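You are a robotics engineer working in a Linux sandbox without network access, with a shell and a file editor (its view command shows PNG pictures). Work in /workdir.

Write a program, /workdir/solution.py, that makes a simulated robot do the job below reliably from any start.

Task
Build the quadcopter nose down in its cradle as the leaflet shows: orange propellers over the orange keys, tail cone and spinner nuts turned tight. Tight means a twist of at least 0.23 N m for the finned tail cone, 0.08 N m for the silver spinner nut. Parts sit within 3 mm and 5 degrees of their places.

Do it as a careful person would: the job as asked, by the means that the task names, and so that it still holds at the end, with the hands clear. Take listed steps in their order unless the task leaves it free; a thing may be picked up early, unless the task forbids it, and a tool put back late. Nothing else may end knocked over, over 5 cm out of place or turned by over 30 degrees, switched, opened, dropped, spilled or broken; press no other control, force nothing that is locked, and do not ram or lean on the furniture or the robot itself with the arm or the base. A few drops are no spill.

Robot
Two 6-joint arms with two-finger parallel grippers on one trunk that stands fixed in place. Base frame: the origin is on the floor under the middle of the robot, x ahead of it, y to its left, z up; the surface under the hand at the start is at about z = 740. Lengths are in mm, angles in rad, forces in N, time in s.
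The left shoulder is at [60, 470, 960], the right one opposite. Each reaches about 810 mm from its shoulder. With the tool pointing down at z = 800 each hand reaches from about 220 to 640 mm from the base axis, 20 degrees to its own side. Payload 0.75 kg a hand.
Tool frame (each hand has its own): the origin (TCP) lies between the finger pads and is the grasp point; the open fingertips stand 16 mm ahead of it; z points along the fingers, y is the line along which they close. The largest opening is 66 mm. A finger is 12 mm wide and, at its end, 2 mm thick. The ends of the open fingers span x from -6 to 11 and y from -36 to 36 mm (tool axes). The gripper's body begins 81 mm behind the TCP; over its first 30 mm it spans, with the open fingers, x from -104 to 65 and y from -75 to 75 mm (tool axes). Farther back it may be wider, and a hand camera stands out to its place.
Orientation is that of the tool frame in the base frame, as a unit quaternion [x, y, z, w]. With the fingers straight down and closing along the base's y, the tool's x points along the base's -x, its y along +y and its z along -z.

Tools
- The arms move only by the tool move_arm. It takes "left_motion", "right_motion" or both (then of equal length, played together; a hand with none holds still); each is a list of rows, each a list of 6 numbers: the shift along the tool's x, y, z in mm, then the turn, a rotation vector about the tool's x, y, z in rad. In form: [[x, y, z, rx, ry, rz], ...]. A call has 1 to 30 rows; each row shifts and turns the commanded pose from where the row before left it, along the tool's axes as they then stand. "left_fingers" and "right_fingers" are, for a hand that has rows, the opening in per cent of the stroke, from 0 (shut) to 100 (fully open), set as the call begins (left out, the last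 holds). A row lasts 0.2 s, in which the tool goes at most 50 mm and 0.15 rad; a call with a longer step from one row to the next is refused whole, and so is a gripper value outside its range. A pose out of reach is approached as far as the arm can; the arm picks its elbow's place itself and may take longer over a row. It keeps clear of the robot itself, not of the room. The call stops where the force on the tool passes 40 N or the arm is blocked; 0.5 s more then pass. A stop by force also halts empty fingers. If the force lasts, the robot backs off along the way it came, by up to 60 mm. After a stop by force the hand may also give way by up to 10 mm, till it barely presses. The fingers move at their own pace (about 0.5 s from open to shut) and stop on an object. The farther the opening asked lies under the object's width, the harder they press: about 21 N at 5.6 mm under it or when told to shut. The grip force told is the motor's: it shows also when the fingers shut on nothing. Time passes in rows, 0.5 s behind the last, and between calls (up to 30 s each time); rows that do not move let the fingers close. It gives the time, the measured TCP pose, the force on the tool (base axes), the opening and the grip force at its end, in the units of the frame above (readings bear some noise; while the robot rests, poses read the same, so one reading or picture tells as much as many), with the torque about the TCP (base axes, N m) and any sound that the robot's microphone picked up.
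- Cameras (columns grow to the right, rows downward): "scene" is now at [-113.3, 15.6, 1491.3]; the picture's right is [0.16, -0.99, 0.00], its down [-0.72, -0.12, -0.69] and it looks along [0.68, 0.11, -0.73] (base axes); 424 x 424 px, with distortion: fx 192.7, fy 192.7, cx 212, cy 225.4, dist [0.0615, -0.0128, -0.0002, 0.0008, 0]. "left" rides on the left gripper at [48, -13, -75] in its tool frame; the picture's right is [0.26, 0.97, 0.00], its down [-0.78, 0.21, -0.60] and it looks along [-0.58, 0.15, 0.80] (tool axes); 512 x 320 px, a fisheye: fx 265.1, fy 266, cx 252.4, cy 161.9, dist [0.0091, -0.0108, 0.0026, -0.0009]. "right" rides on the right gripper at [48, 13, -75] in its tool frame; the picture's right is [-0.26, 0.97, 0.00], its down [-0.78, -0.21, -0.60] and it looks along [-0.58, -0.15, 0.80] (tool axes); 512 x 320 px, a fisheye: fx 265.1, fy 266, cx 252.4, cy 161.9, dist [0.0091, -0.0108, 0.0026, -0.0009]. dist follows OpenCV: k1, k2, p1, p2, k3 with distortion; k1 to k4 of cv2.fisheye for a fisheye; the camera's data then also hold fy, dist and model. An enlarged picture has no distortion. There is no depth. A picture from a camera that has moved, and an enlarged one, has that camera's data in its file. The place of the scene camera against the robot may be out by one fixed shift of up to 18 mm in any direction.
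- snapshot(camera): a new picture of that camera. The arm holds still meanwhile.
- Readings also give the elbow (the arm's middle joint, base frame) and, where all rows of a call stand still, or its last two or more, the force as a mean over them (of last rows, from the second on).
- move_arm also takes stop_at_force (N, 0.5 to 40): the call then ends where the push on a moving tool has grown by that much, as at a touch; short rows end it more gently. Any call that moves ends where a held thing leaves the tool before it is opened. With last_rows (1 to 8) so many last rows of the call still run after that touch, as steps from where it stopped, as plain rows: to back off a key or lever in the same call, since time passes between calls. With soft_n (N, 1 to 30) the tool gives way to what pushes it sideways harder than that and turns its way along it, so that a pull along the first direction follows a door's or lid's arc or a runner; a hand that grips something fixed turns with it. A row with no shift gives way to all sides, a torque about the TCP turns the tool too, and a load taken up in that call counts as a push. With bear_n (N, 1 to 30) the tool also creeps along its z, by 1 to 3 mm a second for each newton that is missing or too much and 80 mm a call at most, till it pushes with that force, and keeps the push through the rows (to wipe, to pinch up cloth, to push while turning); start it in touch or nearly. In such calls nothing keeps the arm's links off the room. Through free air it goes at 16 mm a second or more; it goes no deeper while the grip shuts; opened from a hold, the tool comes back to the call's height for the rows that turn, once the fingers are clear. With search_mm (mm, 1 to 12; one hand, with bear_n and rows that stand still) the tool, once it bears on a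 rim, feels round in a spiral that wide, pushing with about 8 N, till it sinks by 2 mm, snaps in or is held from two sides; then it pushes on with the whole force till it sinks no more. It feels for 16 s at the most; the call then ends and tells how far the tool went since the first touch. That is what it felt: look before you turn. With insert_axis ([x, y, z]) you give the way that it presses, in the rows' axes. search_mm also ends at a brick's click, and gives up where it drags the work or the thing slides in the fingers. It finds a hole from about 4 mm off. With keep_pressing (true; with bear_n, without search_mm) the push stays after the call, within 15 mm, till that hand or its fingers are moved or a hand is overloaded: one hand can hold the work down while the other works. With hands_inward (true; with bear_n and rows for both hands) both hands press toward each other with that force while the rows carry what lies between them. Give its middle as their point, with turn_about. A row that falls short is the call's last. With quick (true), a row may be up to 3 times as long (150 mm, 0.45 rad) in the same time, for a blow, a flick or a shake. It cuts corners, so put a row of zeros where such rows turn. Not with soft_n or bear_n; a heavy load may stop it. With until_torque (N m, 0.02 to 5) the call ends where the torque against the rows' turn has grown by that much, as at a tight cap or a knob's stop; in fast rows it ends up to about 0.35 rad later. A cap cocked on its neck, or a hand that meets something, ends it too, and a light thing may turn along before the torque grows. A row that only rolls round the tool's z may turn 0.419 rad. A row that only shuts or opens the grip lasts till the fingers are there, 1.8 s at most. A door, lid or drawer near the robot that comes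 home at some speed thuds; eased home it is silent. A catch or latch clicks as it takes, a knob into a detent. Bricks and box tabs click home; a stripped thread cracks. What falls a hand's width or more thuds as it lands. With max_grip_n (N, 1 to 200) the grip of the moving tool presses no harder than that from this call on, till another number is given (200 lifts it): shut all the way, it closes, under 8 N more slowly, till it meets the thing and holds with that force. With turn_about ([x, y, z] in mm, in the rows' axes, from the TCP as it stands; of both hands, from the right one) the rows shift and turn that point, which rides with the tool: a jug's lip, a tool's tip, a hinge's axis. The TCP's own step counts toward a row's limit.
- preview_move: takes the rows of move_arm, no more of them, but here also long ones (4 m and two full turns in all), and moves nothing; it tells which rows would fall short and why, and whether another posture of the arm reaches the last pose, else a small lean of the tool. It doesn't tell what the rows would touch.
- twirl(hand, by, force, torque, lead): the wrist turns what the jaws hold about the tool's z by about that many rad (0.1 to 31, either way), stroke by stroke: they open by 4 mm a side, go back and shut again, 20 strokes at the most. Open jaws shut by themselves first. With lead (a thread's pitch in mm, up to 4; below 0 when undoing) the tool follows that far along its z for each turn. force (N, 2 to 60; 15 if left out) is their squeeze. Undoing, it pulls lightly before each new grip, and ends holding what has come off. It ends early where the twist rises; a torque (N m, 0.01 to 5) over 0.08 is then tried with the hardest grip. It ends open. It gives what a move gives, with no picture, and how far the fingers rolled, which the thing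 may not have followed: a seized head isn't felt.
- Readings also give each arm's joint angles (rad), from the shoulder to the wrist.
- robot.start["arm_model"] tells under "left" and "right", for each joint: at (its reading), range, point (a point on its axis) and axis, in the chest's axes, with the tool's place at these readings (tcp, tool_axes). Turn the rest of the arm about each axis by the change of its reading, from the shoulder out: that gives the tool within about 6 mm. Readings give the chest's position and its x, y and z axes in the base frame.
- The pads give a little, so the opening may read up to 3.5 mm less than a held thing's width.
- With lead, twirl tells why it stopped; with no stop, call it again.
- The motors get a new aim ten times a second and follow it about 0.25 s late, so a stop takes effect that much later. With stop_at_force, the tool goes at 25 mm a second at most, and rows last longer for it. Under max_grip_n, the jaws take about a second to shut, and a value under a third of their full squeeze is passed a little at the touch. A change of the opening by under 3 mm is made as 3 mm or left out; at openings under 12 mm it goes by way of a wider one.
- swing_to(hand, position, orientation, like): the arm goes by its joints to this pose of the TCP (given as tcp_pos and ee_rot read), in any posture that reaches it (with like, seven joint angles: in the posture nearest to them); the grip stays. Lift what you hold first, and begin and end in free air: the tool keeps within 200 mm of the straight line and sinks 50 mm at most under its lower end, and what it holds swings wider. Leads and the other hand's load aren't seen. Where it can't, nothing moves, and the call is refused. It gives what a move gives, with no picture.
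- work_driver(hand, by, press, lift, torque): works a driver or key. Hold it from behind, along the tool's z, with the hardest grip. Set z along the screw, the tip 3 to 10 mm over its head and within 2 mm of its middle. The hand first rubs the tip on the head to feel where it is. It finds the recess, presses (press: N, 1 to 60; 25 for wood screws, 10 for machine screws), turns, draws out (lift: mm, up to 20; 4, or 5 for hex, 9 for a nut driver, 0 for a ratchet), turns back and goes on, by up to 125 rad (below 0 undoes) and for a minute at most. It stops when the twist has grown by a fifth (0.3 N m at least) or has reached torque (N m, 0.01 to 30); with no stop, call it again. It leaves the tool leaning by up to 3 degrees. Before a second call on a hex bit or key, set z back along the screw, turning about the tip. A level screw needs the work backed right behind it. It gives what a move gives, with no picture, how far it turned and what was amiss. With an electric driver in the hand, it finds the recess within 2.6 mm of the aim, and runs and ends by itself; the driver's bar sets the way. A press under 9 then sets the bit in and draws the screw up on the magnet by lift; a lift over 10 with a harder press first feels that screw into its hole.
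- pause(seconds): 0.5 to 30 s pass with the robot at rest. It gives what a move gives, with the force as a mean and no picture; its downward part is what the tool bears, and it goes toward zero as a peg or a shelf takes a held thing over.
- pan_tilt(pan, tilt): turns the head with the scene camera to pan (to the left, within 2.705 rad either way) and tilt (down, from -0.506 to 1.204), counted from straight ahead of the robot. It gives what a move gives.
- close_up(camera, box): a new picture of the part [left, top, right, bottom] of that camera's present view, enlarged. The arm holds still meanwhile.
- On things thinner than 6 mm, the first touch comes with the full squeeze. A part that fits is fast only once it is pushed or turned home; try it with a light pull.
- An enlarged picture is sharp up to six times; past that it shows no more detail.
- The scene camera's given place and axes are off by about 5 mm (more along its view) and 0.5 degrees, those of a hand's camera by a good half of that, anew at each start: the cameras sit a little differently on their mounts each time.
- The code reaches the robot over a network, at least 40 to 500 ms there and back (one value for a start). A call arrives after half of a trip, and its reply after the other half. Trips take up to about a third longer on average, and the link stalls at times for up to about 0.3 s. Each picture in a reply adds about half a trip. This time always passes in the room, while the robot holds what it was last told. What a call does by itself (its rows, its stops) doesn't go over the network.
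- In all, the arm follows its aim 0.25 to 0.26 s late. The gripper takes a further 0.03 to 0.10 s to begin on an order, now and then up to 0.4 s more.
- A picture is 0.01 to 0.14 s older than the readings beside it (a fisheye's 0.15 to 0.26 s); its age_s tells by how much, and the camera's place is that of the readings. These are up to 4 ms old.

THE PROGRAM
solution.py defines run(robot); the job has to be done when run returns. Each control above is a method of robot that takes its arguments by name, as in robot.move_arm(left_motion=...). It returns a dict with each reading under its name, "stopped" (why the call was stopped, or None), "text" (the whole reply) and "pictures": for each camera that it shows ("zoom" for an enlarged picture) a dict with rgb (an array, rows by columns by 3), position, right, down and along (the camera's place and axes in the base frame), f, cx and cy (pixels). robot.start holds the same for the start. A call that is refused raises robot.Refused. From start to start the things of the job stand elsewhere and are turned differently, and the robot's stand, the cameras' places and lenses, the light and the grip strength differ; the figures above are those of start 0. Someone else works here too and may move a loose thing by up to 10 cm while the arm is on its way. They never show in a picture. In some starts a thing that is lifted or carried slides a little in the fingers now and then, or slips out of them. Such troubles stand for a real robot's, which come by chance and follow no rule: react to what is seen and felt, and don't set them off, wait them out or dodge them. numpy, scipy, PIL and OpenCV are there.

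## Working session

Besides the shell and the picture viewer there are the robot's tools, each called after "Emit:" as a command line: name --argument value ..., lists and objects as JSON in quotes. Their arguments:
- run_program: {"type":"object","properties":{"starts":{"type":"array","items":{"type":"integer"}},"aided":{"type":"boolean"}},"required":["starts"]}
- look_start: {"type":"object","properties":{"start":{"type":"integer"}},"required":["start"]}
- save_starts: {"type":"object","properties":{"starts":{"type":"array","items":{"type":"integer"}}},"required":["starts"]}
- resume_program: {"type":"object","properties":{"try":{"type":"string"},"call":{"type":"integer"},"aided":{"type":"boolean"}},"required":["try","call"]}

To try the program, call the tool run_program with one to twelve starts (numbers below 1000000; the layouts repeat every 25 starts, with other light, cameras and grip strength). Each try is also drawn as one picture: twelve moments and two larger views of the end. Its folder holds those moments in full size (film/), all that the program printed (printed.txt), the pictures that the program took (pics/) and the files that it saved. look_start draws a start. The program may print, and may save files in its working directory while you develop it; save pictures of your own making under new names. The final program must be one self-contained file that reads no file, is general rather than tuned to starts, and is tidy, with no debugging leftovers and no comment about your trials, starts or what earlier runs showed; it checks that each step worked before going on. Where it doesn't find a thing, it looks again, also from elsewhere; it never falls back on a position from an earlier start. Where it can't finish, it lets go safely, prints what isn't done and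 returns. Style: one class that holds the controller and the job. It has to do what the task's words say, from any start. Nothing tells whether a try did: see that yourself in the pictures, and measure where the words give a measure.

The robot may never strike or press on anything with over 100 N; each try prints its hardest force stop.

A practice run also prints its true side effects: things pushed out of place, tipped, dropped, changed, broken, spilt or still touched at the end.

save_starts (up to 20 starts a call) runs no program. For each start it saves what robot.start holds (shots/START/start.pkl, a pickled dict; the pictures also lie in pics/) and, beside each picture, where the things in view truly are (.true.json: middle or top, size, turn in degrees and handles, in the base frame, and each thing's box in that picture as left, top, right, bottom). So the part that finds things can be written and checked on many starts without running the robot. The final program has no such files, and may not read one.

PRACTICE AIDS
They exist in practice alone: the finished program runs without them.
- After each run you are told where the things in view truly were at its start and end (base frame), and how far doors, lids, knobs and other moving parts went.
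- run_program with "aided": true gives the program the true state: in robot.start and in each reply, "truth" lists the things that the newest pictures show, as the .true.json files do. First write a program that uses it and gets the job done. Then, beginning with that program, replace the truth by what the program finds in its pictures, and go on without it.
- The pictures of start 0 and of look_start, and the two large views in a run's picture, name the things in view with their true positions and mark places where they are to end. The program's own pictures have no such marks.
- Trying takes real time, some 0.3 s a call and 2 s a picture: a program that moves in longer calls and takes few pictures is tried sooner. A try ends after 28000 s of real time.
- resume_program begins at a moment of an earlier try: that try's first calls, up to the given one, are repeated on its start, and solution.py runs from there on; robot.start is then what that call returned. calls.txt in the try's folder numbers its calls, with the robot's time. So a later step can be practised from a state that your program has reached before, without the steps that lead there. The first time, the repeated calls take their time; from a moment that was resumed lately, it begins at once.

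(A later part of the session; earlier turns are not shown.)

```bash
cd /workdir; cat src/e_estimate.py; cat src/f_see.py
```

```text
# ---------------------------------------------------------------- the controller and the job

SAG = np.array([0, 2.6, 3.6, 9.0, 9.0, 9.0]) * 1e-3         # how far a joint stays off its aim, per N m of weight
FRICTION = np.array([4.8, 10.5, 7.5, 3.6, 2.6, 5.0]) * 1e-3     # and by its friction
PLAY = spread(0.25, 0.05)
LIFT = 50.0
CARES = (1, 1, 0.6, 0.3)      # the shares of the usual clearance with which a way is sought
LEANS = (0, 0.15, -0.15, 0.3, -0.3, 0.5, -0.5, 0.7, -0.7)      # for setting a part down, where nothing else will do
STRETCHED = 0.39      # the elbow's angle below which the arm follows its aim badly
GIVE = 0.08      # by how much a joint may pass the limits that plans keep to
Setback = RuntimeError      # raised where a step did not work out


class Builder:
    """Builds the quadcopter.

    One Kalman filter holds the errors of the joints' readings and of the cameras' mounts, and the poses of all things.
    Each of these is a node with a pose in its parent's axes, and each picture ties two nodes together."""

    def __init__(self, robot):
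        self.robot, self.rng = robot, np.random.default_rng(0)
        self.P, self.nodes, self.things, self.arms = np.zeros((0, 0)), [], [], []
        self.seats, self.duds, self.hint, self.setbacks, self.patience = [], [], None, 0, 60
        self.table = self.add_node(np.eye(4), spread(0, 0))
        pictures = robot.start["pictures"]
        self.scene = self.add_node(told_pose(pictures["scene"]), spread(11, 0.5), name="scene", lens=pictures["scene"])
        for hand in HANDS:
            arm = self.add_node(np.eye(4), PLAY, hand=hand, held=None, way=[], command=None, read=None, errors=np.zeros(10),
                                leads=np.array([-FRICTION, FRICTION]),
                                error_block=self.add_block(np.diag(np.radians([1.2, 0.7, 0.7, 3.5, 3.5, 3.5,
                                                                               0.03, 0.05, 0.15, 0.15]) ** 2)))
            self.arms.append(arm)
        self.take_readings(robot.start)
        for arm in self.arms:
            arm.mount = inv(arm.read) @ told_pose(pictures[arm.hand])
            arm.camera = self.add_node(arm.mount, spread(2.5, 0.25), arm, name=arm.hand, lens=pictures[arm.hand])

    # ---- the estimate

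    def add_block(self, cov):
        block = slice(len(self.P), len(self.P) + len(cov))
        self.P = np.pad(self.P, (0, len(cov)))
        self.P[block, block] = cov
        return block

    def add_node(self, T, cov, parent=None, **more):
        self.nodes.append(SimpleNamespace(number=len(self.nodes), pose=T, parent=parent, block=self.add_block(cov), **more))
        return self.nodes[-1]

    def add_thing(self, kind, T, cov):
        self.things.append(self.add_node(T, cov, kind=kind, shape=shape_of(*KINDS[kind].model), fitted=False,
                                         sure=False, doubts=0, oriented=int(KINDS[kind].flip is None), moves=0))
        return self.things[-1]

    def say(self, *words):   # DEV
        pass   # DEV

    def named(self, kind):
        return [thing for thing in self.things if thing.kind == kind]

    def other(self, arm):
        return self.arms[arm is self.arms[0]]

    @staticmethod
    def error_slopes(arm, q):
        """Each joint's reading is off by a constant, and the four in the middle also by the load on them."""
        slopes = np.zeros(np.shape(q) + (10,))
        slopes[..., :6] = np.eye(6)
        slopes[..., range(1, 5), range(6, 10)] = weight_torques(arm.hand, q)[..., 1:5]
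        return slopes

    def joints(self, arm):
        """The true joint angles."""
        q = inverse(arm.hand, arm.read)
        return q + self.error_slopes(arm, q) @ arm.errors

    def where(self, node):
        if hasattr(node, "hand"):
            return forward(node.hand, self.joints(node)) @ node.pose
        return node.pose if node.parent is None else self.where(node.parent) @ node.pose

    def slopes(self, node):
        """How the node's pose, in its own axes, follows the filter's state."""
        J = np.zeros((6, len(self.P)))
        if hasattr(node, "hand"):
            q, T = self.joints(node), self.where(node)
            J[:, node.error_block] = (adjoint(pose(T[:3, :3].T)) @ jacobian(node.hand, q, T[:3, 3])
                                      @ self.error_slopes(node, q))
        elif node.parent is not None:
            J = adjoint(inv(node.pose)) @ self.slopes(node.parent)
        J[:, node.block] += np.eye(6)
        return J

    def relation(self, base, node):
        """The node's pose in the axes of another, and its slopes."""
        T = inv(self.where(base)) @ self.where(node)
        return T, self.slopes(node) - adjoint(inv(T)) @ self.slopes(base)

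    def doubt(self, base, node, point=(0, 0, 0)):
        """The covariance, in the base frame's axes, of where a point of the node lies against the other node."""
        J = self.where(node)[:3, :3] @ np.c_[np.eye(3), -skew(point)] @ self.relation(base, node)[1]
        return J @ self.P @ J.T

    def absorb(self, base, node, T, information, pull=np.zeros(6)):
        """Takes in a measurement: the node stands near T in the axes of `base`."""
        total = np.zeros(len(self.P))
        for _ in range(3):
            expected, J = self.relation(base, node)
            A = self.P @ J.T
            gain = A @ np.linalg.inv(np.eye(6) + information @ J @ A)
            change = gain @ (pull + information @ (gap(expected, T) + J @ total)) - total
            total += change
            for each in self.nodes:
                each.pose = each.pose @ step(change[each.block])
            for arm in self.arms:
                arm.errors = arm.errors + change[arm.error_block]
        self.P -= gain @ information @ A.T
        self.P = (self.P + self.P.T) / 2

    def loosen(self, node, cov):
        self.P[node.block, node.block] += cov

    def reset(self, node, parent, T, cov):
        """Forgets where the node was."""
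        node.parent, node.pose = parent, T
        self.P[node.block] = self.P[:, node.block] = 0
        self.loosen(node, cov)

    def attach(self, node, parent):
        """From now on the node rides with `parent`, or with nothing."""
        node.pose, J = (self.where(node), self.slopes(node)) if parent is None else self.relation(parent, node)
        node.parent = parent
        self.P[node.block] = J @ self.P
        self.P[:, node.block] = self.P @ J.T

    def take_readings(self, reply):
        for arm in self.arms:
            before = arm.read
            arm.read = pose(Rotation.from_quat(reply[arm.hand + "_ee_rot"]).as_matrix(), reply[arm.hand + "_tcp_pos"])
            arm.opening, arm.squeeze = float(reply[arm.hand + "_grip_width"]), float(reply[arm.hand + "_gripper_force"])
            if before is not None:
                kept = np.exp(-max(stride(gap(before, arm.read)) - 0.5, 0) / 120)
                arm.pose = step(kept * gap(np.eye(4), arm.pose))
                self.P[arm.block] *= kept
                self.P[:, arm.block] *= kept
                self.loosen(arm, (1 - kept ** 2) * PLAY)

    # ---- seeing

    def bodies(self, arm, q=None, opening=None):
        """The (shape, pose) of the arm's fingers, palm, forearm and upper arm."""
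        T, points, axes = chain(arm.hand, self.joints(arm) if q is None else q)
        return [(fingers_shape(round(max(arm.opening if opening is None else opening, 0))), T),
                (shape_of(palm_model, SIDE[arm.hand]), T),
                (shape_of(link_model, 290, 38), aim(points[2], points[3] - points[2], axes[1])),
                (shape_of(link_model, 330, 50), aim(points[1], points[2] - points[1], axes[1]))]

    def screens(self, camera, but=()):
        """The (shape, pose in the base frame, margin) of all that may hide something from the camera."""
        screens = [(thing.shape, self.where(thing), 0.3) for thing in self.things if thing not in but]
        screens.append((shape_of(stand_model), np.eye(4), 3.0))
        for arm in (arm for arm in self.arms if arm not in but):
            fingers, *rest = self.bodies(arm)
            screens += [(*fingers, 1.2)] + [(*body, 3.0) for body in rest if camera is not arm.camera]
        return screens

    def close_up(self, camera, corner, side):
        corner = np.clip(corner, 0, np.subtract(camera.lens["rgb"].shape[1::-1], side)).astype(int)
        reply = self.robot.close_up(camera=camera.name, box=[*corner.tolist(), *(corner + side).tolist()])
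        picture = make_picture(reply["pictures"]["zoom"])
        if camera.parent is not None:
            camera.parent.read = picture.told @ inv(camera.parent.mount)
        return picture

    def enlarge(self, camera, points, border=6):
        """An enlarged picture that holds the points, or None where they are out of view."""
        lens = camera.lens
        size = np.array(lens["rgb"].shape[1::-1])
        pixels = lens_pixels(lens, apply(inv(self.where(camera)), points))
        low, high = np.maximum(pixels.min(0) - border, 0), np.minimum(pixels.max(0) + border, size)
        if (high - low).min() < 2 * border:
            return None
        side = int(np.clip((high - low).max(), size[0] / 6, size[1]))
        return self.close_up(camera, (low + high - side) / 2, side)

    def visible(self, camera, points, but=()):
        """Which of the points the camera can see."""
        C, lens = self.where(camera), camera.lens
        pixels = lens_pixels(lens, apply(inv(C), points))
        seen = ((pixels > 0) & (pixels < lens["rgb"].shape[1::-1])).all(1)
        for shape, T, _ in self.screens(camera, but):
            seen[seen] = ~hidden(apply(inv(T), points[seen]), apply(inv(T), C[:3, 3]), shape, -0.3)
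        return seen

    def look(self, camera, *things, slack=None, least=0.45):
        """Fits each of the things to a new picture of it; the first may have moved by `slack`.

        Tells whether the first was found, or gives None if it could not be in view."""
        found = []
        for thing in things:
            points, fit = apply(self.where(thing), landmarks(thing.shape)), None
            points = points[self.visible(camera, points, [thing])]
            if len(points) >= 12:
                reach = 2.5 * np.sqrt(np.linalg.eigvalsh(self.doubt(camera, thing, thing.shape.middle))[-1]) + 2
                reach += 0 if slack is None else min(np.sqrt(np.trace(slack[:3, :3])), 12)
                picture = self.enlarge(camera, (points[:, None] + reach * np.r_[np.eye(3), -np.eye(3)]).reshape(-1, 3))
                fit = picture and self.measure(picture, camera, thing, slack, least)
            found.append(fit)
            slack = None
        return found[0]

    def measure(self, picture, camera, thing, slack, least):
        """Fits one thing to the picture and takes the result in. It also tries whether the thing has moved."""
        expected, J = self.relation(camera, thing)
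        cov, noise = J @ self.P @ J.T, fit_noise(picture, thing.shape, expected)
        to_camera = inv(self.where(camera))
        screens = [(shape, to_camera @ T, margin) for shape, T, margin in self.screens(camera, [thing])]
        fit = best_fit(picture, thing.shape, expected, cov + noise, screens, self.rng)
        if fit is None or fit.count < 25:
            return None
        if fit.quality < 0.8 and slack is not None:
            moved = best_fit(picture, thing.shape, expected, cov + noise + slack, screens, self.rng)
            if moved and moved.quality > fit.quality + 0.06 and moved.count > 0.6 * fit.count:
                fit = moved
        self.seen(picture, camera, thing, expected, fit)
        if fit.quality < least:
            return False
        off = gap(expected, fit.pose)
        fit.surprise = off @ np.linalg.solve(cov + noise, off)
        if fit.surprise > 25:
            self.loosen(thing, 4 * np.outer(off, off) + (0 if slack is None else slack))
        self.take_fit(camera, thing, fit.pose, fit, noise)
        if KINDS[thing.kind].flip is not None and not thing.fitted:
            right = (label_test if thing.kind == "pack" else key_test)(picture, thing, fit.pose, screens)
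            self.say('   oriented', thing.kind, right)  # DEV
            if right is not None:
                thing.oriented = min(thing.oriented + (1 if right else -1), 3)      # the views for it, less those against
                if thing.oriented < 0:
                    self.flip(thing)
        return fit

    def flip(self, thing):
        """Takes a thing whose outline is much the same two ways round to lie the other way."""
        T, block = KINDS[thing.kind].flip, thing.block
        thing.pose, self.P[block] = thing.pose @ T, adjoint(inv(T)) @ self.P[block]
        self.P[:, block] = self.P[:, block] @ adjoint(inv(T)).T
        self.loosen(thing, spread(1.5, 3))
        thing.oriented = 0

    def take_fit(self, camera, thing, T, fit, noise):
        soften = np.linalg.inv(np.eye(6) + fit.information @ noise)
        self.absorb(camera, thing, T, soften @ fit.information, soften @ fit.pull)

    def seen(self, *details):   # DEV
        pass   # DEV

    def viewpoints(self, arm, spot, targets, distance, count=2000):
        """Clear postures from which the camera looks at the spot: their costs, their eyes, and the least share that is
        in view of the targets, which are things or sets of points."""
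        rays = unit(self.rng.normal(size=(count, 3)) * (1, 1, 0.8))
        rays[:, 2] = -np.abs(rays[:, 2])
        ranges = distance * np.exp(self.rng.uniform(-0.2, 0.9, count))
        right = unit(np.cross(unit(spot - shoulder(arm.hand)) + 0.6 * self.rng.normal(size=(count, 3)) + Z, rays))
        eyes = spot - rays * ranges[:, None]
        cameras = pose(np.stack([right, np.cross(rays, right), rays], 2) @ rx(self.rng.uniform(-0.38, -0.15, count)), eyes)
        q = inverse(arm.hand, cameras @ inv(arm.mount))
        cost = self.strain(arm, q) + 2 * np.abs(np.log(ranges / distance)) + 0.35 * np.abs(q - self.joints(arm)).max(1)
        order, margin = np.argsort(cost + self.rng.uniform(0, 1, count))[:np.isfinite(cost).sum()], self.margin(arm) + 5
        for i in (order[:160], order):
            i = i[self.clearance(arm, q[i], self.obstacles(arm), margin, STROKE) >= margin]
            i = i[self.apart(arm, q[i], [self.joints(self.other(arm)), *self.other(arm).way])][:120]
            if len(i) > 15:
                break
        shares = []
        for target in targets:
            points, but = target, [arm]
            if isinstance(target, SimpleNamespace):
                points, but = apply(self.where(target), landmarks(target.shape)), [arm, target]
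                for thing in self.things:
                    if thing is not target and thing.fitted:
                        points = points[distances(thing.shape, apply(inv(self.where(thing)), points), 1) > -0.3]
                points = points[np.argsort(np.linalg.norm(points - spot, axis=1))[:60:3]]
            local = apply(inv(cameras[i]), points).reshape(-1, 3)
            pixels = lens_pixels(arm.camera.lens, local)
            seen = ((pixels > 0) & (pixels < arm.camera.lens["rgb"].shape[1::-1])).all(1)
            seen &= ~hidden(apply(arm.mount, local), arm.mount[:3, 3], fingers_shape(round(STROKE)), 2.0)
            sources, sinks = np.tile(points, (len(i), 1)), np.repeat(eyes[i], len(points), 0)
            for shape, T, _ in self.screens(arm.camera, but):
                seen &= ~hidden(apply(inv(T), sources), apply(inv(T), sinks), shape, -0.3)
            shares.append(seen.reshape(len(i), len(points)).sum(1) / max(len(points), 1))
        return q[i], cost[i], eyes[i], np.min(shares, axis=0)

    def watch(self, arms, spot, targets, distance, unlike=(), dip=0.55):
        """Brings a camera to see the targets at the spot, along a ray unlike the given ones. Gives its arm, or None."""
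        choices = []
        for arm in arms:
            q, cost, eyes, shares = self.viewpoints(arm, spot, targets, distance)
            rays = unit(spot - eyes)
            cost += 1.5 * np.abs(rays[:, 2] + dip) - 2.5 * np.log(shares + 0.01)
            for ray in unlike:
                cost += 3 * (rays @ ray) ** 4
            choices += [(cost[i], arm, q[i]) for i in np.argsort(cost)[:3] if shares[i] > 0.2]
        for _, arm, q in sorted(choices, key=lambda choice: choice[0]):
            if self.travel(arm, q, STROKE):
                return arm
        return None

    def inspect(self, thing, arms, base=None, within=1.0, point=None, slack=None, dip=0.55):
        """Looks at the thing from ever new sides, till a point of it is known that well, on its own or against
        `base`, and a view has borne out those before. Tells whether it was found; None if it never was in view."""
        point = thing.shape.middle if point is None else point
        things, rays, fits = [thing] + [base] * (base in self.things), [], []
        while len(rays) < 4 and fits.count(False) < 2:
            spot = apply(self.where(thing), point)
            arm = self.watch(arms, spot, things, 105 + min(thing.shape.radius, 70), rays, dip)
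            if arm is None:
                break
            rays.append(unit(spot - self.where(arm.camera)[:3, 3]))
            fits.append(fit := self.look(arm.camera, *things, slack=slack))
            if (fit and fit.surprise < 14 and fit.quality > 0.6 and thing.oriented
                    and np.linalg.eigvalsh(self.doubt(base or arm, thing, point))[-1] < within ** 2):
                break
        return any(fits) if any(fits) or False in fits else None
```

```bash
cd /workdir; cat src/f_zfind.py; cat src/c_zkinds.py; cat /tmp/solution_dev.py; cat dev/harness.py
```

```text
    # ---- finding

    def missing(self, kind):
        return STOCK[kind][0] - len(self.named(kind))

    @property
    def cradle(self):
        return next(iter(self.named("cradle")), None)

    def lying(self):
        """The parts that wait on the table."""
        return [thing for thing in self.things if thing.kind in PARTS and thing.parent is None and not thing.fitted]

    def middle(self, thing):
        return apply(self.where(thing), thing.shape.middle)

    def ground(self, spots, inset=0):
        """The spots (x, y), at the height of the table or of the plate that lies there."""
        spots = np.c_[spots[:, :2], np.full(len(spots), TABLE)]
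        for thing in self.things:
            if thing.kind in ("tray", "rack", "cradle"):
                plate, local = thing.shape.hulls[0], apply(inv(self.where(thing)), spots)
                spots[(np.abs(local[:, :2]) < plate.high[:2] - inset).all(1), 2] = TABLE + plate.high[2]
        return spots

    def weigh_down(self, thing):
        """Takes in that a part which lies about on the ground touches it."""
        T = self.where(thing)
        corners = apply(T, thing.shape.corners)
        heights = corners[:, 2] - self.ground(corners, 4)[:, 2]
        if heights.min() < 3:
            J = np.r_[T[2, :3], np.cross(thing.shape.corners[heights.argmin()], T[2, :3])] / 0.6
            self.absorb(self.table, thing, T, np.outer(J, J), -J * heights.min() / 0.6)

    def on_table(self, spots, inset=0):
        """Which spots are on the table, in whose middle part the cradle is fixed."""
        x, y = (spots[:, :2] - self.cradle.pose[:2, 3]).T
        return (x > inset - 275) & (np.abs(y) < 660 - inset)

    def overview(self, camera, low, high, zoom):
        """A top view of the table between two corners (x, y)."""
        lens, size = camera.lens, np.array(camera.lens["rgb"].shape[1::-1])
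        points = np.linspace(np.linspace(low, (low[0], high[1]), 9), np.linspace((high[0], low[1]), high, 9), 9)
        points = apply(inv(self.where(camera)), np.c_[points.reshape(-1, 2), np.full(81, TABLE)])
        pixels = lens_pixels(lens, points).clip(0, size)
        side = int(np.clip(size[0] * lens["f"] / (zoom * np.median(points[:, 2])), size[0] / 5, size[1]))
        starts = [np.linspace(a, b - side, int(np.ceil((b - a) / (0.94 * side))))
                  for a, b in zip(pixels.min(0), pixels.max(0) + 1)]
        tiles = [self.close_up(camera, corner, side) for corner in itertools.product(*starts)]
        return top_view(tiles, self.where(camera), low, high, zoom)

    def candidates(self, picture, kind):
        """The poses at which the kind matches the top view's unexplained edges best."""
        part, shape, (count, tint, share) = KINDS[kind], shape_of(*KINDS[kind].model), STOCK[kind]
        radius = shape.radius * picture.zoom
        level, window = int(np.clip(np.log2(radius / 5), 1, 3 + (radius > 100))), (int(1.5 * radius) + 4,) * 2
        spots = self.ground(table_spots(0.75 * 2 ** level / picture.zoom, 900 if kind in PARTS else 1000))
        if kind in PARTS and self.cradle:
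            spots = spots[self.on_table(spots, 10)]
        for place in (place for name, place in self.duds if name == kind):
            spots = spots[np.linalg.norm(spots[:, :2] - place[:2], axis=1) > 15]
        likely = ((cv2.blur(ridges(picture)[0], window) > 0.17 / radius) & picture.covered
                  & (cv2.blur(np.float32(picture.tints[tint]), window) > share / 7))
        found = []
        for down, rise in itertools.product(part.rests, (0, 12) if "propeller" in kind else (0,)):
            rest = shift(0, 0, rise) @ resting(kind, down)
            middles = project(picture, apply(inv(picture.told), spots + apply(rest, shape.middle)))
            i = np.flatnonzero(((middles > 0) & (middles < picture.size - 1)).all(1))
            scores, poses = sweep(picture, shape, rest, len(part.turns) if tuple(down[:2]) == (0, 0) else 1,
                                  spots[i[likely[tuple(middles[i].astype(int).T[::-1])]]], level, part.swivel)
            for _ in range((self.missing(kind) + 5) * bool(len(scores))):
                best = poses[scores.argmax()]
                found.append((scores.max(), best))
                apart = np.linalg.norm(apply(poses, shape.middle) - apply(best, shape.middle), axis=1)
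                apart += shape.radius * np.linalg.norm(poses[:, :3, 2] - best[:3, 2], axis=1)
                scores[apart < np.clip(shape.radius / 3, 9, 25)] = 0
        found.sort(key=lambda item: -item[0])
        return [T for score, T in found[:3 * count + 3] if score > max(0.12, 0.5 * found[0][0])]

    def try_pose(self, picture, kind, T, screens):
        """Fits the kind near a pose at which it rests; a part may also lean on something."""
        shape, best = shape_of(*KINDS[kind].model), None
        A, reach = adjoint(inv(T) @ pose(p=apply(T, shape.middle))), np.clip(shape.radius / 12, 2, 8)
        for rise, lean in ((1, 1), (6, 12)) if kind in PARTS else ((12, 0.5),):
            cov = A @ spread((reach, reach, rise), (lean, lean, 400 / (shape.radius + 10))) @ A.T
            fit = best_fit(picture, shape, inv(picture.told) @ T, cov, screens, self.rng)
            if fit and (best is None or fit.quality > best.quality + 0.04):
                best = fit
                fit.rest, fit.prior = T, A @ spread((50, 50, 6) if kind in PARTS else (50, 50, 0.8),
                                                    (8, 8, 40) if kind in PARTS else (0.15, 0.15, 40)) @ A.T
        return best

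    @staticmethod
    def rate(picture, kind, fit, screens):
        """How surely the kind is there: by its edges that nothing else explains, its tint, and plain surroundings."""
        shape, (_, tint, share) = shape_of(*KINDS[kind].model), STOCK[kind]
        edges, inside = visible_edges(picture, shape, fit.pose, screens), silhouette(picture, shape, fit.pose)
        if len(edges.index) < 12 or not inside.any():
            return 0
        fits = match_peaks(*edge_peaks(picture, edges, 3), np.zeros(len(edges.index)), 1.2)[1]
        fresh = ~picture.known[tuple(edges.pixels.round().astype(int).T[::-1])]
        shown = len(fits) / len(visible_edges(picture, shape, fit.pose, border=-1e4).index)
        around = picture.smooth[grown(inside, 10 * picture.zoom) & ~grown(inside, round(2.6 * picture.zoom)) & ~picture.known]
        plain = 1 if shape.radius > 20 or not len(around) else np.mean(
            np.linalg.norm(around - np.median(around, 0), axis=1) < 0.14 * np.median(around[:, 0]))
        fit.details = (fits.mean(), (fits * fresh).mean(), shown, picture.tints[tint][inside > 0].mean(), plain)  # DEV
        return ((fits * (0.3 + 0.7 * fresh)).mean() * min(1.3 * shown, 1) ** 0.5 * min(plain + 0.15, 1)
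                * min(picture.tints[tint][inside > 0].mean() / share, 1) ** 0.5)

    def scan(self, camera, low, high, zoom):
        """Adds those of the missing things that the camera sees between two corners (x, y) of the table."""
        picture = self.overview(camera, low, high, zoom)
        turn = inv(self.where(camera)) @ picture.told
        screens = [(shape, inv(picture.told) @ T, margin) for shape, T, margin in self.screens(camera)]
        for shape, T, _ in screens:
            explain(picture, shape, T)
        for kind in STOCK if camera is self.scene else PARTS:
            count = 0
            while self.missing(kind) not in (0, count):
                count = self.missing(kind)
                fits = list(filter(None, (self.try_pose(picture, kind, T, screens) for T in self.candidates(picture, kind))))
                while fits and self.missing(kind):
                    rates = [self.rate(picture, kind, fit, screens) for fit in fits]
                    fit = fits.pop(np.argmax(rates))
                    self.rated(picture, kind, fit, max(rates), sorted(rates)[:-1])  # DEV
                    if max(rates) < (0.3 if kind == "leaflet" else 0.48 if count == self.missing(kind) else 0.62):
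                        break
                    thing = self.add_thing(kind, fit.rest, fit.prior)
                    self.take_fit(camera, thing, turn @ fit.pose, fit, fit_noise(picture, thing.shape, fit.pose))
                    screens.append((thing.shape, fit.pose, 0.3))
                    explain(picture, thing.shape, fit.pose)
                    fit.taken = True  # DEV
        self.scanned(picture)  # DEV

    def rated(self, *details):   # DEV
        pass   # DEV

    def scanned(self, *details):   # DEV
        pass   # DEV

    def scan_table(self):
        for arm in self.arms:
            self.park(arm)
        self.scan(self.scene, (200, -790), (1130, 910), 1)

    def scan_round(self, arm, spot, reach):
        self.scan(arm.camera, spot[:2] - reach, spot[:2] + reach, 2 if reach > 80 else 3)

    def nearest_arm(self, spot):
        return min(self.arms, key=lambda arm: np.linalg.norm(spot - shoulder(arm.hand)))

    def make_way(self, arm, spot):
        if arm.held is None and np.linalg.norm(self.where(arm)[:3, 3] - spot) < 380:
            self.park(arm)

    def view(self, spot, targets, distance, unlike=(), dip=0.55):
        """Brings a hand's camera to see the targets, with the other arm out of the way. Gives its arm, or None."""
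        first = self.nearest_arm(spot)
        for arm in (first, self.other(first)):
            self.make_way(self.other(arm), spot)
            if arm.held is None and self.watch([arm], spot, targets, distance, unlike, dip):
                return arm
        return None

    def make_sure(self, thing):
        """Looks at a part from near by, and at the doubtful ones round it. A part that does not fit is sought anew."""
        spot, rays = self.middle(thing), []
        for _ in range(2):
            arm = self.view(spot, [thing], 130 + min(thing.shape.radius, 70), rays, 0.75)
            if arm is None:
                break
            rays.append(unit(spot - self.where(arm.camera)[:3, 3]))
            for each in sorted(self.lying(), key=lambda each: np.linalg.norm(self.middle(each) - spot)):
                if not each.sure and np.linalg.norm(self.middle(each) - self.where(arm.camera)[:3, 3]) < 300 or each is thing:
                    fit = self.look(arm.camera, each, slack=spread(3, 8), least=0.58)
                    each.sure = bool(fit) and fit.quality > 0.66 and fit.count > 70
                    if each.sure:
                        each.doubts = 0
                        self.weigh_down(each)
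            if thing.sure:
                return
            thing.doubts += 1
            self.things.remove(thing)
            for reach in (25 + 1.5 * thing.shape.radius, 130 + thing.shape.radius) * (thing.doubts < 6):
                count = len(self.things)
                self.scan_round(arm, spot, reach)
                for anew in (each for each in self.things[count:] if each.kind == thing.kind):
                    anew.doubts, anew.sure = thing.doubts, thing.doubts == 4
                    if np.linalg.norm(self.middle(anew) - spot) > 15:
                        anew.sure = False
                        self.duds.append((thing.kind, spot))
                    return
            self.things.append(thing)
        self.things.remove(thing)
        self.duds.append((thing.kind, spot))

    def take_stock(self):
        """Makes sure of all parts, and looks for missing ones: first where one was lost and where the scene camera is blind."""
        spots = self.ground(table_spots(20, 760)) + 8 * Z
        spots = spots[self.on_table(spots)]
        for thing in self.things:
            spots = spots[distances(thing.shape, apply(inv(self.where(thing)), spots), 5) > 3.5 * (thing.kind == "leaflet")]
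        far = np.linalg.norm(spots - self.middle(self.cradle), axis=1)
        odds = (1.1 - self.visible(self.scene, spots)) * np.exp(-(far / 450) ** 2)
        if self.hint is not None:
            odds += np.exp(-(np.linalg.norm(spots[:, :2] - self.hint[:2], axis=1) / 110) ** 2)
        for _ in range(16):
            for _ in range(40):
                if doubtful := [thing for thing in self.lying() if not thing.sure]:
                    self.make_sure(max(doubtful, key=lambda thing: self.middle(thing)[1]))
            if not any(map(self.missing, PARTS)):
                return
            near = cdist(spots, spots) < 100
            best = (near @ odds).argmax()
            targets = self.rng.choice(spots, 25, p=near[best] * odds / (near[best] @ odds))
            arm = self.view(targets.mean(0), [targets], 250, dip=0.92)
            odds[near[best]] *= 0.6
            if arm:
                self.scan_round(arm, spots[best], 170)
                odds[self.visible(arm.camera, spots) & (np.abs(spots - spots[best]) < 140).all(1)] *= 0.1
        self.duds = []

    def calibrate(self, arm):
        """Learns the errors of the arm's readings from views of the cradle."""
        rays, found = [], 0
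        for _ in range(12):
            spot = self.middle(self.cradle)
            if self.watch([arm], spot, [self.cradle], 200 if found else 300, rays[-3:]):
                rays.append(unit(spot - self.where(arm.camera)[:3, 3]))
                found += bool(self.look(arm.camera, self.cradle, least=0.6))
            if found == 5:
                return self.park(arm)
        raise Setback(f"the {arm.hand} camera does not see the cradle")

    def turn_head(self):
        """Points the scene camera a little elsewhere."""
        before = told_pose(self.scene.lens)
        self.call("pan_tilt", pan=self.rng.uniform(-0.2, 0.2), tilt=self.rng.uniform(0.75, 0.95))
        self.scene.lens = self.robot.snapshot(camera="scene")["pictures"]["scene"]
        self.scene.pose = self.scene.pose @ inv(before) @ told_pose(self.scene.lens)
        self.loosen(self.scene, spread(4, 0.4))

    def get_ready(self):
        for arm in self.arms:
            self.anchor(arm, lost=True)
        self.scan_table()
        for _ in range(3):
            if any(map(self.missing, ("cradle", "leaflet", "rack", "tray"))):
                self.turn_head()
                self.scan_table()
        if self.cradle is None:
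            raise Setback("the cradle is not found")
        for arm in self.arms:
            self.calibrate(arm)
        self.cradle.fitted = True
        self.take_stock()
        for thing in self.lying():
            if "propeller" in thing.kind and thing.pose[2, 3] > TABLE + 12:
                self.add_thing("post", pose(p=thing.pose[:3, 3]), spread(1, 0.1))
# ---------------------------------------------------------------- how the parts are held and where they go

PAD_X, FINGERTIP = 3.1, 16.0      # the middle of the fingertips in the tool's axes
SPARE = 12.0      # by how much the fingers open wider than the part
LOOSE = 1.5      # the cost of a grasp that will do to carry a part, but not to fit it


def pinches(point, headings, width, depth, cost=0.0, tilts=48, frame=np.eye(3)):
    """Grasps that close level, along each heading, on a point `depth` behind the fingertips, from all round."""
< truncated lines 270-308 >
...ose about a point."""
    A = adjoint(pose(p=point))
    return A @ spread(mm, degrees) @ A.T


ACROSS = (np.pi / 2, -np.pi / 2)

# In the part's own axes:
#   weight: its centre                          rests: the directions that may point down on the table
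#   lead: the point that enters first           stable: what it costs to put it down on the first of these
#   top: where to push it home                  stroke: how far above its seat it begins to enter
#   pitch: that of its thread                   drop: how far above its seat it may be let go
#   play: how loosely it sits                   hover: the height above the seat's mouth from which it comes
#   keys: its orange points                     flip: a turn that only its colours betray
KINDS = {
    "cradle": kind(
        (cradle_model,), 2, rests=[-Z], flip=pose(rz(np.pi / 2)), keys=mirrored(circle(2.5, 7.6, 12) + 46.5 * X, 0)),
    "fuselage": kind(
        (fuselage_model,), 2,
        [g for z in (-16, -32, -70, -108) for g in pinches((0, 0, z), EVERY_WAY[:12], 56, 12, tilts=24)],
        weight=(0, 0, -80), rests=[Z, Y, (0.7, 0.7, 0), (-0.7, 0.7, 0)], stable=(0,), lead=(0, 0, -101), stroke=28,
        drop=2, hover=85, spins=2, top=(15, 15, 0), play=play((0, 0, -85), (0.2, 0.2, 0.4), 0.7), flip=pose(rz(np.pi / 2)),
        keys=mirrored([(x, y, z) for x, y in ((31, 3), (33, 1)) for z in range(-95, -60, 6)], 0, 1)),
    "wing": kind(
        (wing_model,), 1,
        [g for x in (-66, -58, -48, -38, -28) for g in pinches((x, 0, -18), ACROSS, 9, 3)]
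        + pinches((0, 0, 7), EVERY_WAY, 28.8, 6, 1.4, 24) + pinches((0, 0, -8), EVERY_WAY, 27.6, 6, LOOSE, 24)
        + [g for x, z, width in ((-34, -17.3, 32), (-55, -21, 39.5))
           for g in pinches((x, 0, z), ACROSS, width, 3, LOOSE, frame=ry(-0.167) @ rx(np.pi / 2))],
        weight=(-20, 0, -5), rests=[(-0.092, 0.996, 0), (-0.092, -0.996, 0), (0.15, 0, -0.989)], stable=(0, 0),
        lead=(-84.5, 0, -50.2), stroke=50.2, drop=32, hover=15, top=(-81, 0, 0),
        play=play((-84, 0, -25), 0.4, (0.6, 0.6, 2))),
    "pack": kind(
        (pack_model,), 4,
        [g for z in (12, 31, 49, 56)
         for g in pinches((0, 0, z), [0], 30.4, 5) + pinches((0, 0, z), [np.pi / 4], 39.7, 4, LOOSE)],
        weight=(0, 0, 30), rests=[-Z, X, Z], stable=(0, 0, 0), lead=(0, 0, 0), stroke=70, drop=35, hover=20, spins=4,
        top=(0, 0, 61.3), flip=pose(rx(np.pi), 61.3 * Z)),
    "controller": kind(
        (controller_model,), 4,
        pinches((0, 0, 20), [0], 27.6, 4) + pinches((0, 0, 9.5), EVERY_WAY[:6], 46, 3, LOOSE),
        weight=(0, 0, 10), rests=[-Z, Z], stable=(0,), lead=(0, 0, 0), stroke=8.3, drop=0, hover=20, spins=4,
        top=(0, 0, 25.6)),
    "cone": kind(
        (cone_model,), 4,
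        pinches((0, 0, 14), EVERY_WAY[:6], 55.5, 7) + pinches((0, 0, 22), EVERY_WAY[:6], 53, 6, 0.8)
        + pinches((35, 0, 59), ACROSS, 3, 3, LOOSE),
        weight=(0, 0, 25), rests=[-Z, (1, 1, -0.12)], stable=(0,), lead=(0, 0, 0), stroke=17.5, drop=3, hover=20, spins=24,
        top=(0, 0, 55), pitch=12),
    **{colour + " propeller": kind(
        (propeller_model, colour, hand), 2,
        pinches((0, 0, 3.4), [np.pi / 2], 13.7, 3) + pinches((0, 0, 6), [np.pi / 2], 13.7, 3, 1.2, 96),
        weight=(0, 0, 3), rests=[-Z, Z], stable=(0,), lead=(0, 0, 0), stroke=14.3, drop=5, hover=20, spins=24,
        top=(10, 0, 5)) for colour, hand in (("orange", 1), ("white", -1))},
    "nut": kind(
        (nut_model,), 24,
        pinches((0, 0, 6), [0], 16, 3) + pinches((0, 0, 8), [0], 16, 3, 0.5),
        weight=(0, 0, 7), rests=[-Z, X], stable=(0, 4), lead=(0, 0, 0), stroke=7.1, drop=4.8, hover=20, spins=24,
        top=(0, 0, 5), pitch=0.8),
    "tray": kind((tray_model,), 2, rests=[-Z]),
    "rack": kind((rack_model,), rests=[-Z]),
    "leaflet": kind((leaflet_model,), rests=[-Z], swivel=0.4),
    "bin": kind((bin_model,), rests=[-Z], swivel=0.4),
    "spool": kind((spool_model,), 24, rests=[-Z]),
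    "post": kind((post_model,))}

# Ways to hold a nut for turning, in degrees: the tool's tilt and, where the room is scant, by how much it rocks and rolls
# either way in the course of a stroke.
NUT_HOLDS = [(tilt, rock, roll) for rock, roll in itertools.product((0, 3, -3, 6, -6, 9, -9), (0, 4))
             for tilt in (0, 10, 20, 30, 36, *range(42, 73, 3)) if tilt > 40 or rock == roll == 0 for tilt in {tilt, -tilt}]
NUT_OPENING = 28.0
NUT_TWIST = 0.08      # N m
NUT_SLACK = 0.15      # by so much the shutting fingers may turn the nut back, onto its flats

# What there is to find, in the order of the search: how many, and which tint they have over what share of them.
STOCK = {"leaflet": (1, "pale", 0.5), "cradle": (1, "grey", 0.3), "rack": (1, "grey", 0.7), "tray": (1, "grey", 0.6),
         "bin": (1, "blue", 0.5), "spool": (1, "dark", 0.4),
         "fuselage": (1, "dark", 0.6), "pack": (1, "green", 0.15), "controller": (1, "blue", 0.4), "cone": (1, "dark", 0.7),
         "wing": (4, "dark", 0.45), "orange propeller": (2, "orange", 0.45), "white propeller": (2, "white", 0.35),
         "nut": (4, "shiny", 0.08)}
PARTS = [name for name in STOCK if KINDS[name].grasps]
STEPS = {"fuselage": 2, "wing": 3, "pack": 4, "controller": 5, "cone": 6, "orange propeller": 7, "white propeller": 7,
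         "nut": 8}      # as on the leaflet


def table_spots(pitch, reach):
    """A grid of the places (x, y) that lie within that reach of a shoulder."""
    spots = np.mgrid[205:60 + reach:pitch, 20 - reach:reach - 20:pitch].reshape(2, -1).T
    return spots[cdist(spots, [shoulder(hand)[:2] for hand in HANDS]).min(1) < reach]


def resting(name, down):
    """The pose of a part that rests on z = 0 with that direction down, and its middle over the origin."""
    shape, R = shape_of(*KINDS[name].model), aim(0, -np.asarray(down), (1, 0.001, 0.001))[:3, :3].T
    return pose(R, np.r_[-R[:2] @ shape.middle, -(shape.corners @ R[2]).min()])


@functools.cache
def grasps_of(name):
    """All grasps of a part that leave it room between the fingers, as arrays (turns, grasps of a sector)."""
    part = KINDS[name]
    poses, widths, costs, depths = map(np.array, zip(*part.grasps))
    body, fits = gather([(shape_of(*part.model), np.eye(4))]), np.ones(len(poses), bool)
    for width in np.unique(widths):
        i = widths == width
        fits[i] = ((room(fingers_shape(round(width + 3)), poses[i], body, 1) > 0.4)
                   & (np.minimum(*(room(shape_of(palm_model, side), poses[i], body, 5) for side in (1, -1))) > 4))
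        for back in (0, 12, 24, 40):
            fits[i] &= room(fingers_shape(round(min(width + SPARE, STROKE))), poses[i] @ shift(0, 0, -back), body, 3) > 2
    return SimpleNamespace(poses=part.turns[:, None] @ poses[fits], widths=widths[fits], costs=costs[fits], depths=depths[fits])
import sys; sys.path.insert(0,'/workdir/dev')
from harness import *
@guarded
def run(robot,box):
    b=Dev(robot); box.append(b); b.in_row=5; b.most=14; b.limit=5500; b.build()
from core import *
import pickle,os,time,sys,traceback,copy
np.set_printoptions(precision=2,suppress=True,linewidth=200)
class Stop(BaseException): pass
class _L:
    def write(s,t):
        with open('log.txt','a') as f: f.write(t)
    def flush(s): pass
LOG=_L() if '/runs/' in os.getcwd() else sys.stdout
def truth_kind(n):
    for k in ('fuselage','wing holder','parts holder','wing','pack','controller','cone','orange propeller','white propeller','nut'):
        if k in n: return k
def truth_pose(t,kind):
    sh=shape_of(*KINDS[kind].model); R=rz(np.radians(t['yaw']))
    if kind=='fuselage' and t['tilt']>170: R=R@rx(np.pi)
    if kind=='wing': R=R@(ry(np.radians(t['tilt'])) if t['tilt']<30 else rx(np.radians(t['tilt'])))
    return pose(R,np.array(t['centre'])-R@sh.middle)
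def draw(pic,fit,expected=None,shape=None,label=''):
    im=(255*(pic.rgb[...,::-1]/255.)**0.7).astype(np.uint8)
    if fit is not None:
        for (u,v),k in zip(project(pic,apply(fit.pose,fit.edges.points))+.5,fit.fits): im[max(int(v),0):int(v)+2,max(int(u),0):int(u)+2]=(0,255,0) if k>0.35 else (0,0,255)
    cv2.putText(im,label,(3,28),0,0.55,(0,255,255),1); return im
class Dev(Builder):
    verbose=1; setbacks=0; duds=[]
    def __init__(s,robot):
        s.log=[]; s.moves=[]; s.n=0; s.calls=0; s.tag=''; s.now=0; os.makedirs('fits',exist_ok=True); super().__init__(robot)
    def say(s,*a): print(f'[{s.now:.0f}s cpu{time.process_time():.0f} c{s.calls}]',*a,flush=True,file=LOG)
    def call(s,name,**k):
        r=super().call(name,**k); s.calls+=1; s.now=r['time']; s.last=r
        if s.now>getattr(s,'limit',3600): raise Stop('time')
        odd=[l for l in r['text'].split('\n') if l and not l.startswith(('time:','left_','right_','chest','head pan','left joints allow','right joints allow')) and not l.startswith('stops so far')]
        if odd and getattr(s,'texts',1): s.say('   TEXT',' | '.join(odd)[:300])
        return r
    def follow(s,arm,path,*a,**k):
        q0=inverse(arm.hand,arm.read); path=np.array(path); prev=path[-2] if len(path)>1 else s.joints(arm)
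        want=path[-1]-s.error_slopes(arm,path[-1])@arm.errors
        r=super().follow(arm,path,*a,**k)
        s.moves.append(dict(hand=arm.hand,q0=q0,want=want,last=path[-1]-prev,cmd=inverse(arm.hand,arm.command),q=inverse(arm.hand,arm.read),held=arm.held and arm.held.kind,tag=s.tag,rows=len(path)))
        return r
    def route(s,arm,goal,opening,care):
        r=super().route(arm,goal,opening,care)
        if r is None:
            s.last_goal=(arm.hand,goal,opening); ob=s.obstacles(arm)
            s.say('  NO ROUTE',arm.hand,goal,'strain',s.strain(arm,goal,GIVE),'room',s.clearance(arm,np.array([s.joints(arm),goal]),ob,25,opening,s.load(arm)))
        return r
    def close_up(s,camera,*a):
        p=super().close_up(camera,*a); s.calls+=1
        if getattr(s,'keep',0): s.log.append(dict(tag=s.tag,cam=camera.name,pic=dict(rgb=p.rgb,f=p.f,cx=p.centre[0]+.5,cy=p.centre[1]+.5,position=p.told[:3,3],right=p.told[:3,0],down=p.told[:3,1],along=p.told[:3,2]),
                C=s.where(camera),things=[(t.kind,s.where(t)) for t in s.things],arms={a.hand:(s.joints(a),a.opening,s.where(a)) for a in s.arms}))
        return p
    def rated(s,pic,kind,fit,rate,rest): s.__dict__.setdefault('out',[]).append((kind,rate,fit))
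    def scanned(s,p):
        im=(255*(p.rgb[...,::-1].clip(0,255)/255.)**.7).astype(np.uint8); out=s.__dict__.pop('out',[]); s.n+=1
        for kind,rate,fit in out:
            for (u,v),k in zip(project(p,apply(fit.pose,fit.edges.points))+.5,fit.fits): im[int(v):int(v)+p.zoom,int(u):int(u)+p.zoom]=((0,255,0) if k>0.35 else (0,0,255)) if hasattr(fit,'taken') else (255,0,255)
        cv2.imwrite(f'fits/{s.n}.jpg',im); s.say('  scan',s.n,' '.join(('' if hasattr(f,'taken') else '~')+f'{k[:4]} {r:.2f}' for k,r,f in out))
    def compare(s):
        """estimates against the truth seen so far (aided runs)"""
        tr=[(truth_kind(t['name']),np.array(t['centre'])) for t in s.robot.truth.values()]; D=[]
        for t in s.things:
            c=[c-s.middle(t) for k,c in tr if k==t.kind]
            if c: D.append((t.kind,min(c,key=np.linalg.norm)))
        if D:
            off=np.median([d for k,d in D],0); s.say('TRUTH offset',off,'worst',' '.join(f'{k[:4]}{(d-off).round(1)}' for k,d in sorted(D,key=lambda x:-np.linalg.norm(x[1]-off))[:4]))
    def seen(s,pic,camera,thing,expected,fit):
        s.n+=1; d=gap(expected,fit.pose); mv=apply(fit.pose,thing.shape.middle)-apply(expected,thing.shape.middle)
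        lab=f'{s.n} {camera.name} {thing.kind} q{fit.quality:.2f} n{fit.count} d{np.hypot(*mv[:2]):.1f}/{mv[2]:.1f} r{np.degrees(np.linalg.norm(d[3:])):.1f}'
        cv2.imwrite(f'fits/{s.n}.jpg',draw(pic,fit,label=lab))
        if s.verbose: s.say('  fit',lab)
    def from_truth(s,truth,kinds=None):
        for t in truth:
            k=truth_kind(t['name'])
            if k in KINDS and (kinds is None or k in kinds): s.add_thing(k,truth_pose(t,k),spread(1.5,3))
    def spied(s,kind,spot):
        L=[t for t in getattr(s.robot,'latest',()) if kind in t['name'] and np.linalg.norm(np.array(t['centre'])-spot)<30]
        return [(t['centre'],t['yaw']) for t in L]
    def troubled(s,error):
        s.say('SETBACK',repr(error),' < '.join(f'{f.name}:{f.lineno}' for f in traceback.extract_tb(error.__traceback__)[:0:-1])); s.ntr=getattr(s,'ntr',0)+1; s.checkpoint(f't{s.ntr}')
        if s.ntr>getattr(s,'most',25) or s.setbacks>=getattr(s,'in_row',9): raise Stop('stop')
    def install(s,seat):
        super().install(seat); s.checkpoint(f's{sum(x.done for x in s.seats)}')
    def dump(s): pickle.dump(s.log,open('log.pkl','wb')); pickle.dump(s.moves,open('moves.pkl','wb'))
    def checkpoint(s,name):
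        d={k:v for k,v in vars(s).items() if k not in('robot','log','moves','last')}; shapes=[(t,t.shape) for t in s.things]
        for t in s.things: t.shape=None
        pickle.dump(d,open(f'ck_{name}.pkl','wb'))
        for t,sh in shapes: t.shape=sh
        s.say('CHECKPOINT',name,__import__('resource').getrusage(0).ru_maxrss//1024,'MB')
    @classmethod
    def resume(cls,robot,path):
        s=cls.__new__(cls); vars(s).update(pickle.load(open(path,'rb'))); s.robot=robot; s.log=[]; s.moves=[]; os.makedirs('fits',exist_ok=True)
        for t in s.things:
            t.shape=shape_of(*KINDS[t.kind].model); vars(t).setdefault('oriented',vars(t).get('upright',True)); vars(t).setdefault('doubts',0); t.fitted|=t.kind=='cradle'; vars(t).setdefault('sure',True); vars(t).setdefault('moves',0)
        for a in s.arms: a.way=[]
        s.patience=60
        if not hasattr(s,'table'): s.table=s.add_node(np.eye(4),spread(0,0))
        for k,v in dict(seats=[],hint=None,duds=[],cradle=s.named('cradle')[0] if s.named('cradle') else None).items(): vars(s).setdefault(k,v)
        return s
class Spy:
    def __init__(s,robot): s._r=robot; s.truth={}; s.latest=s._l=(); s.start=robot.start; s.Refused=robot.Refused
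    def __getattr__(s,name):
        def call(**k):
            r=getattr(s._r,name)(**k)
            s.latest=r.get('truth') or getattr(s,'_l',()); s._l=s.latest
            for t in r.get('truth') or (): s.truth[t['name'],tuple(np.round(np.array(t['centre'])/4))]=t
            return r
        return call
def guarded(f):
    def run(robot):
        box=[]; robot=Spy(robot)
        try: f(robot,box)
        except (Exception,Stop):
            print(traceback.format_exc()[-400:]); print(traceback.format_exc(),file=LOG)
            if box: box[0].checkpoint('fail')
        finally:
            if box: box[0].dump()
    return run
def start0(robot,box):
    b=Dev.resume(robot,'/workdir/runs/010_start0/ck_cal.pkl'); box.append(b)
    for a in b.arms: a.leads=np.array([-FRICTION,FRICTION])
    for t in b.things:
        if t.kind!='cradle': t.pose=shift(11.5,3.5,.4)@t.pose
    b.add_thing('leaflet',pose(rz(.1),(668,160,740)),spread(1,1))
    return b
```

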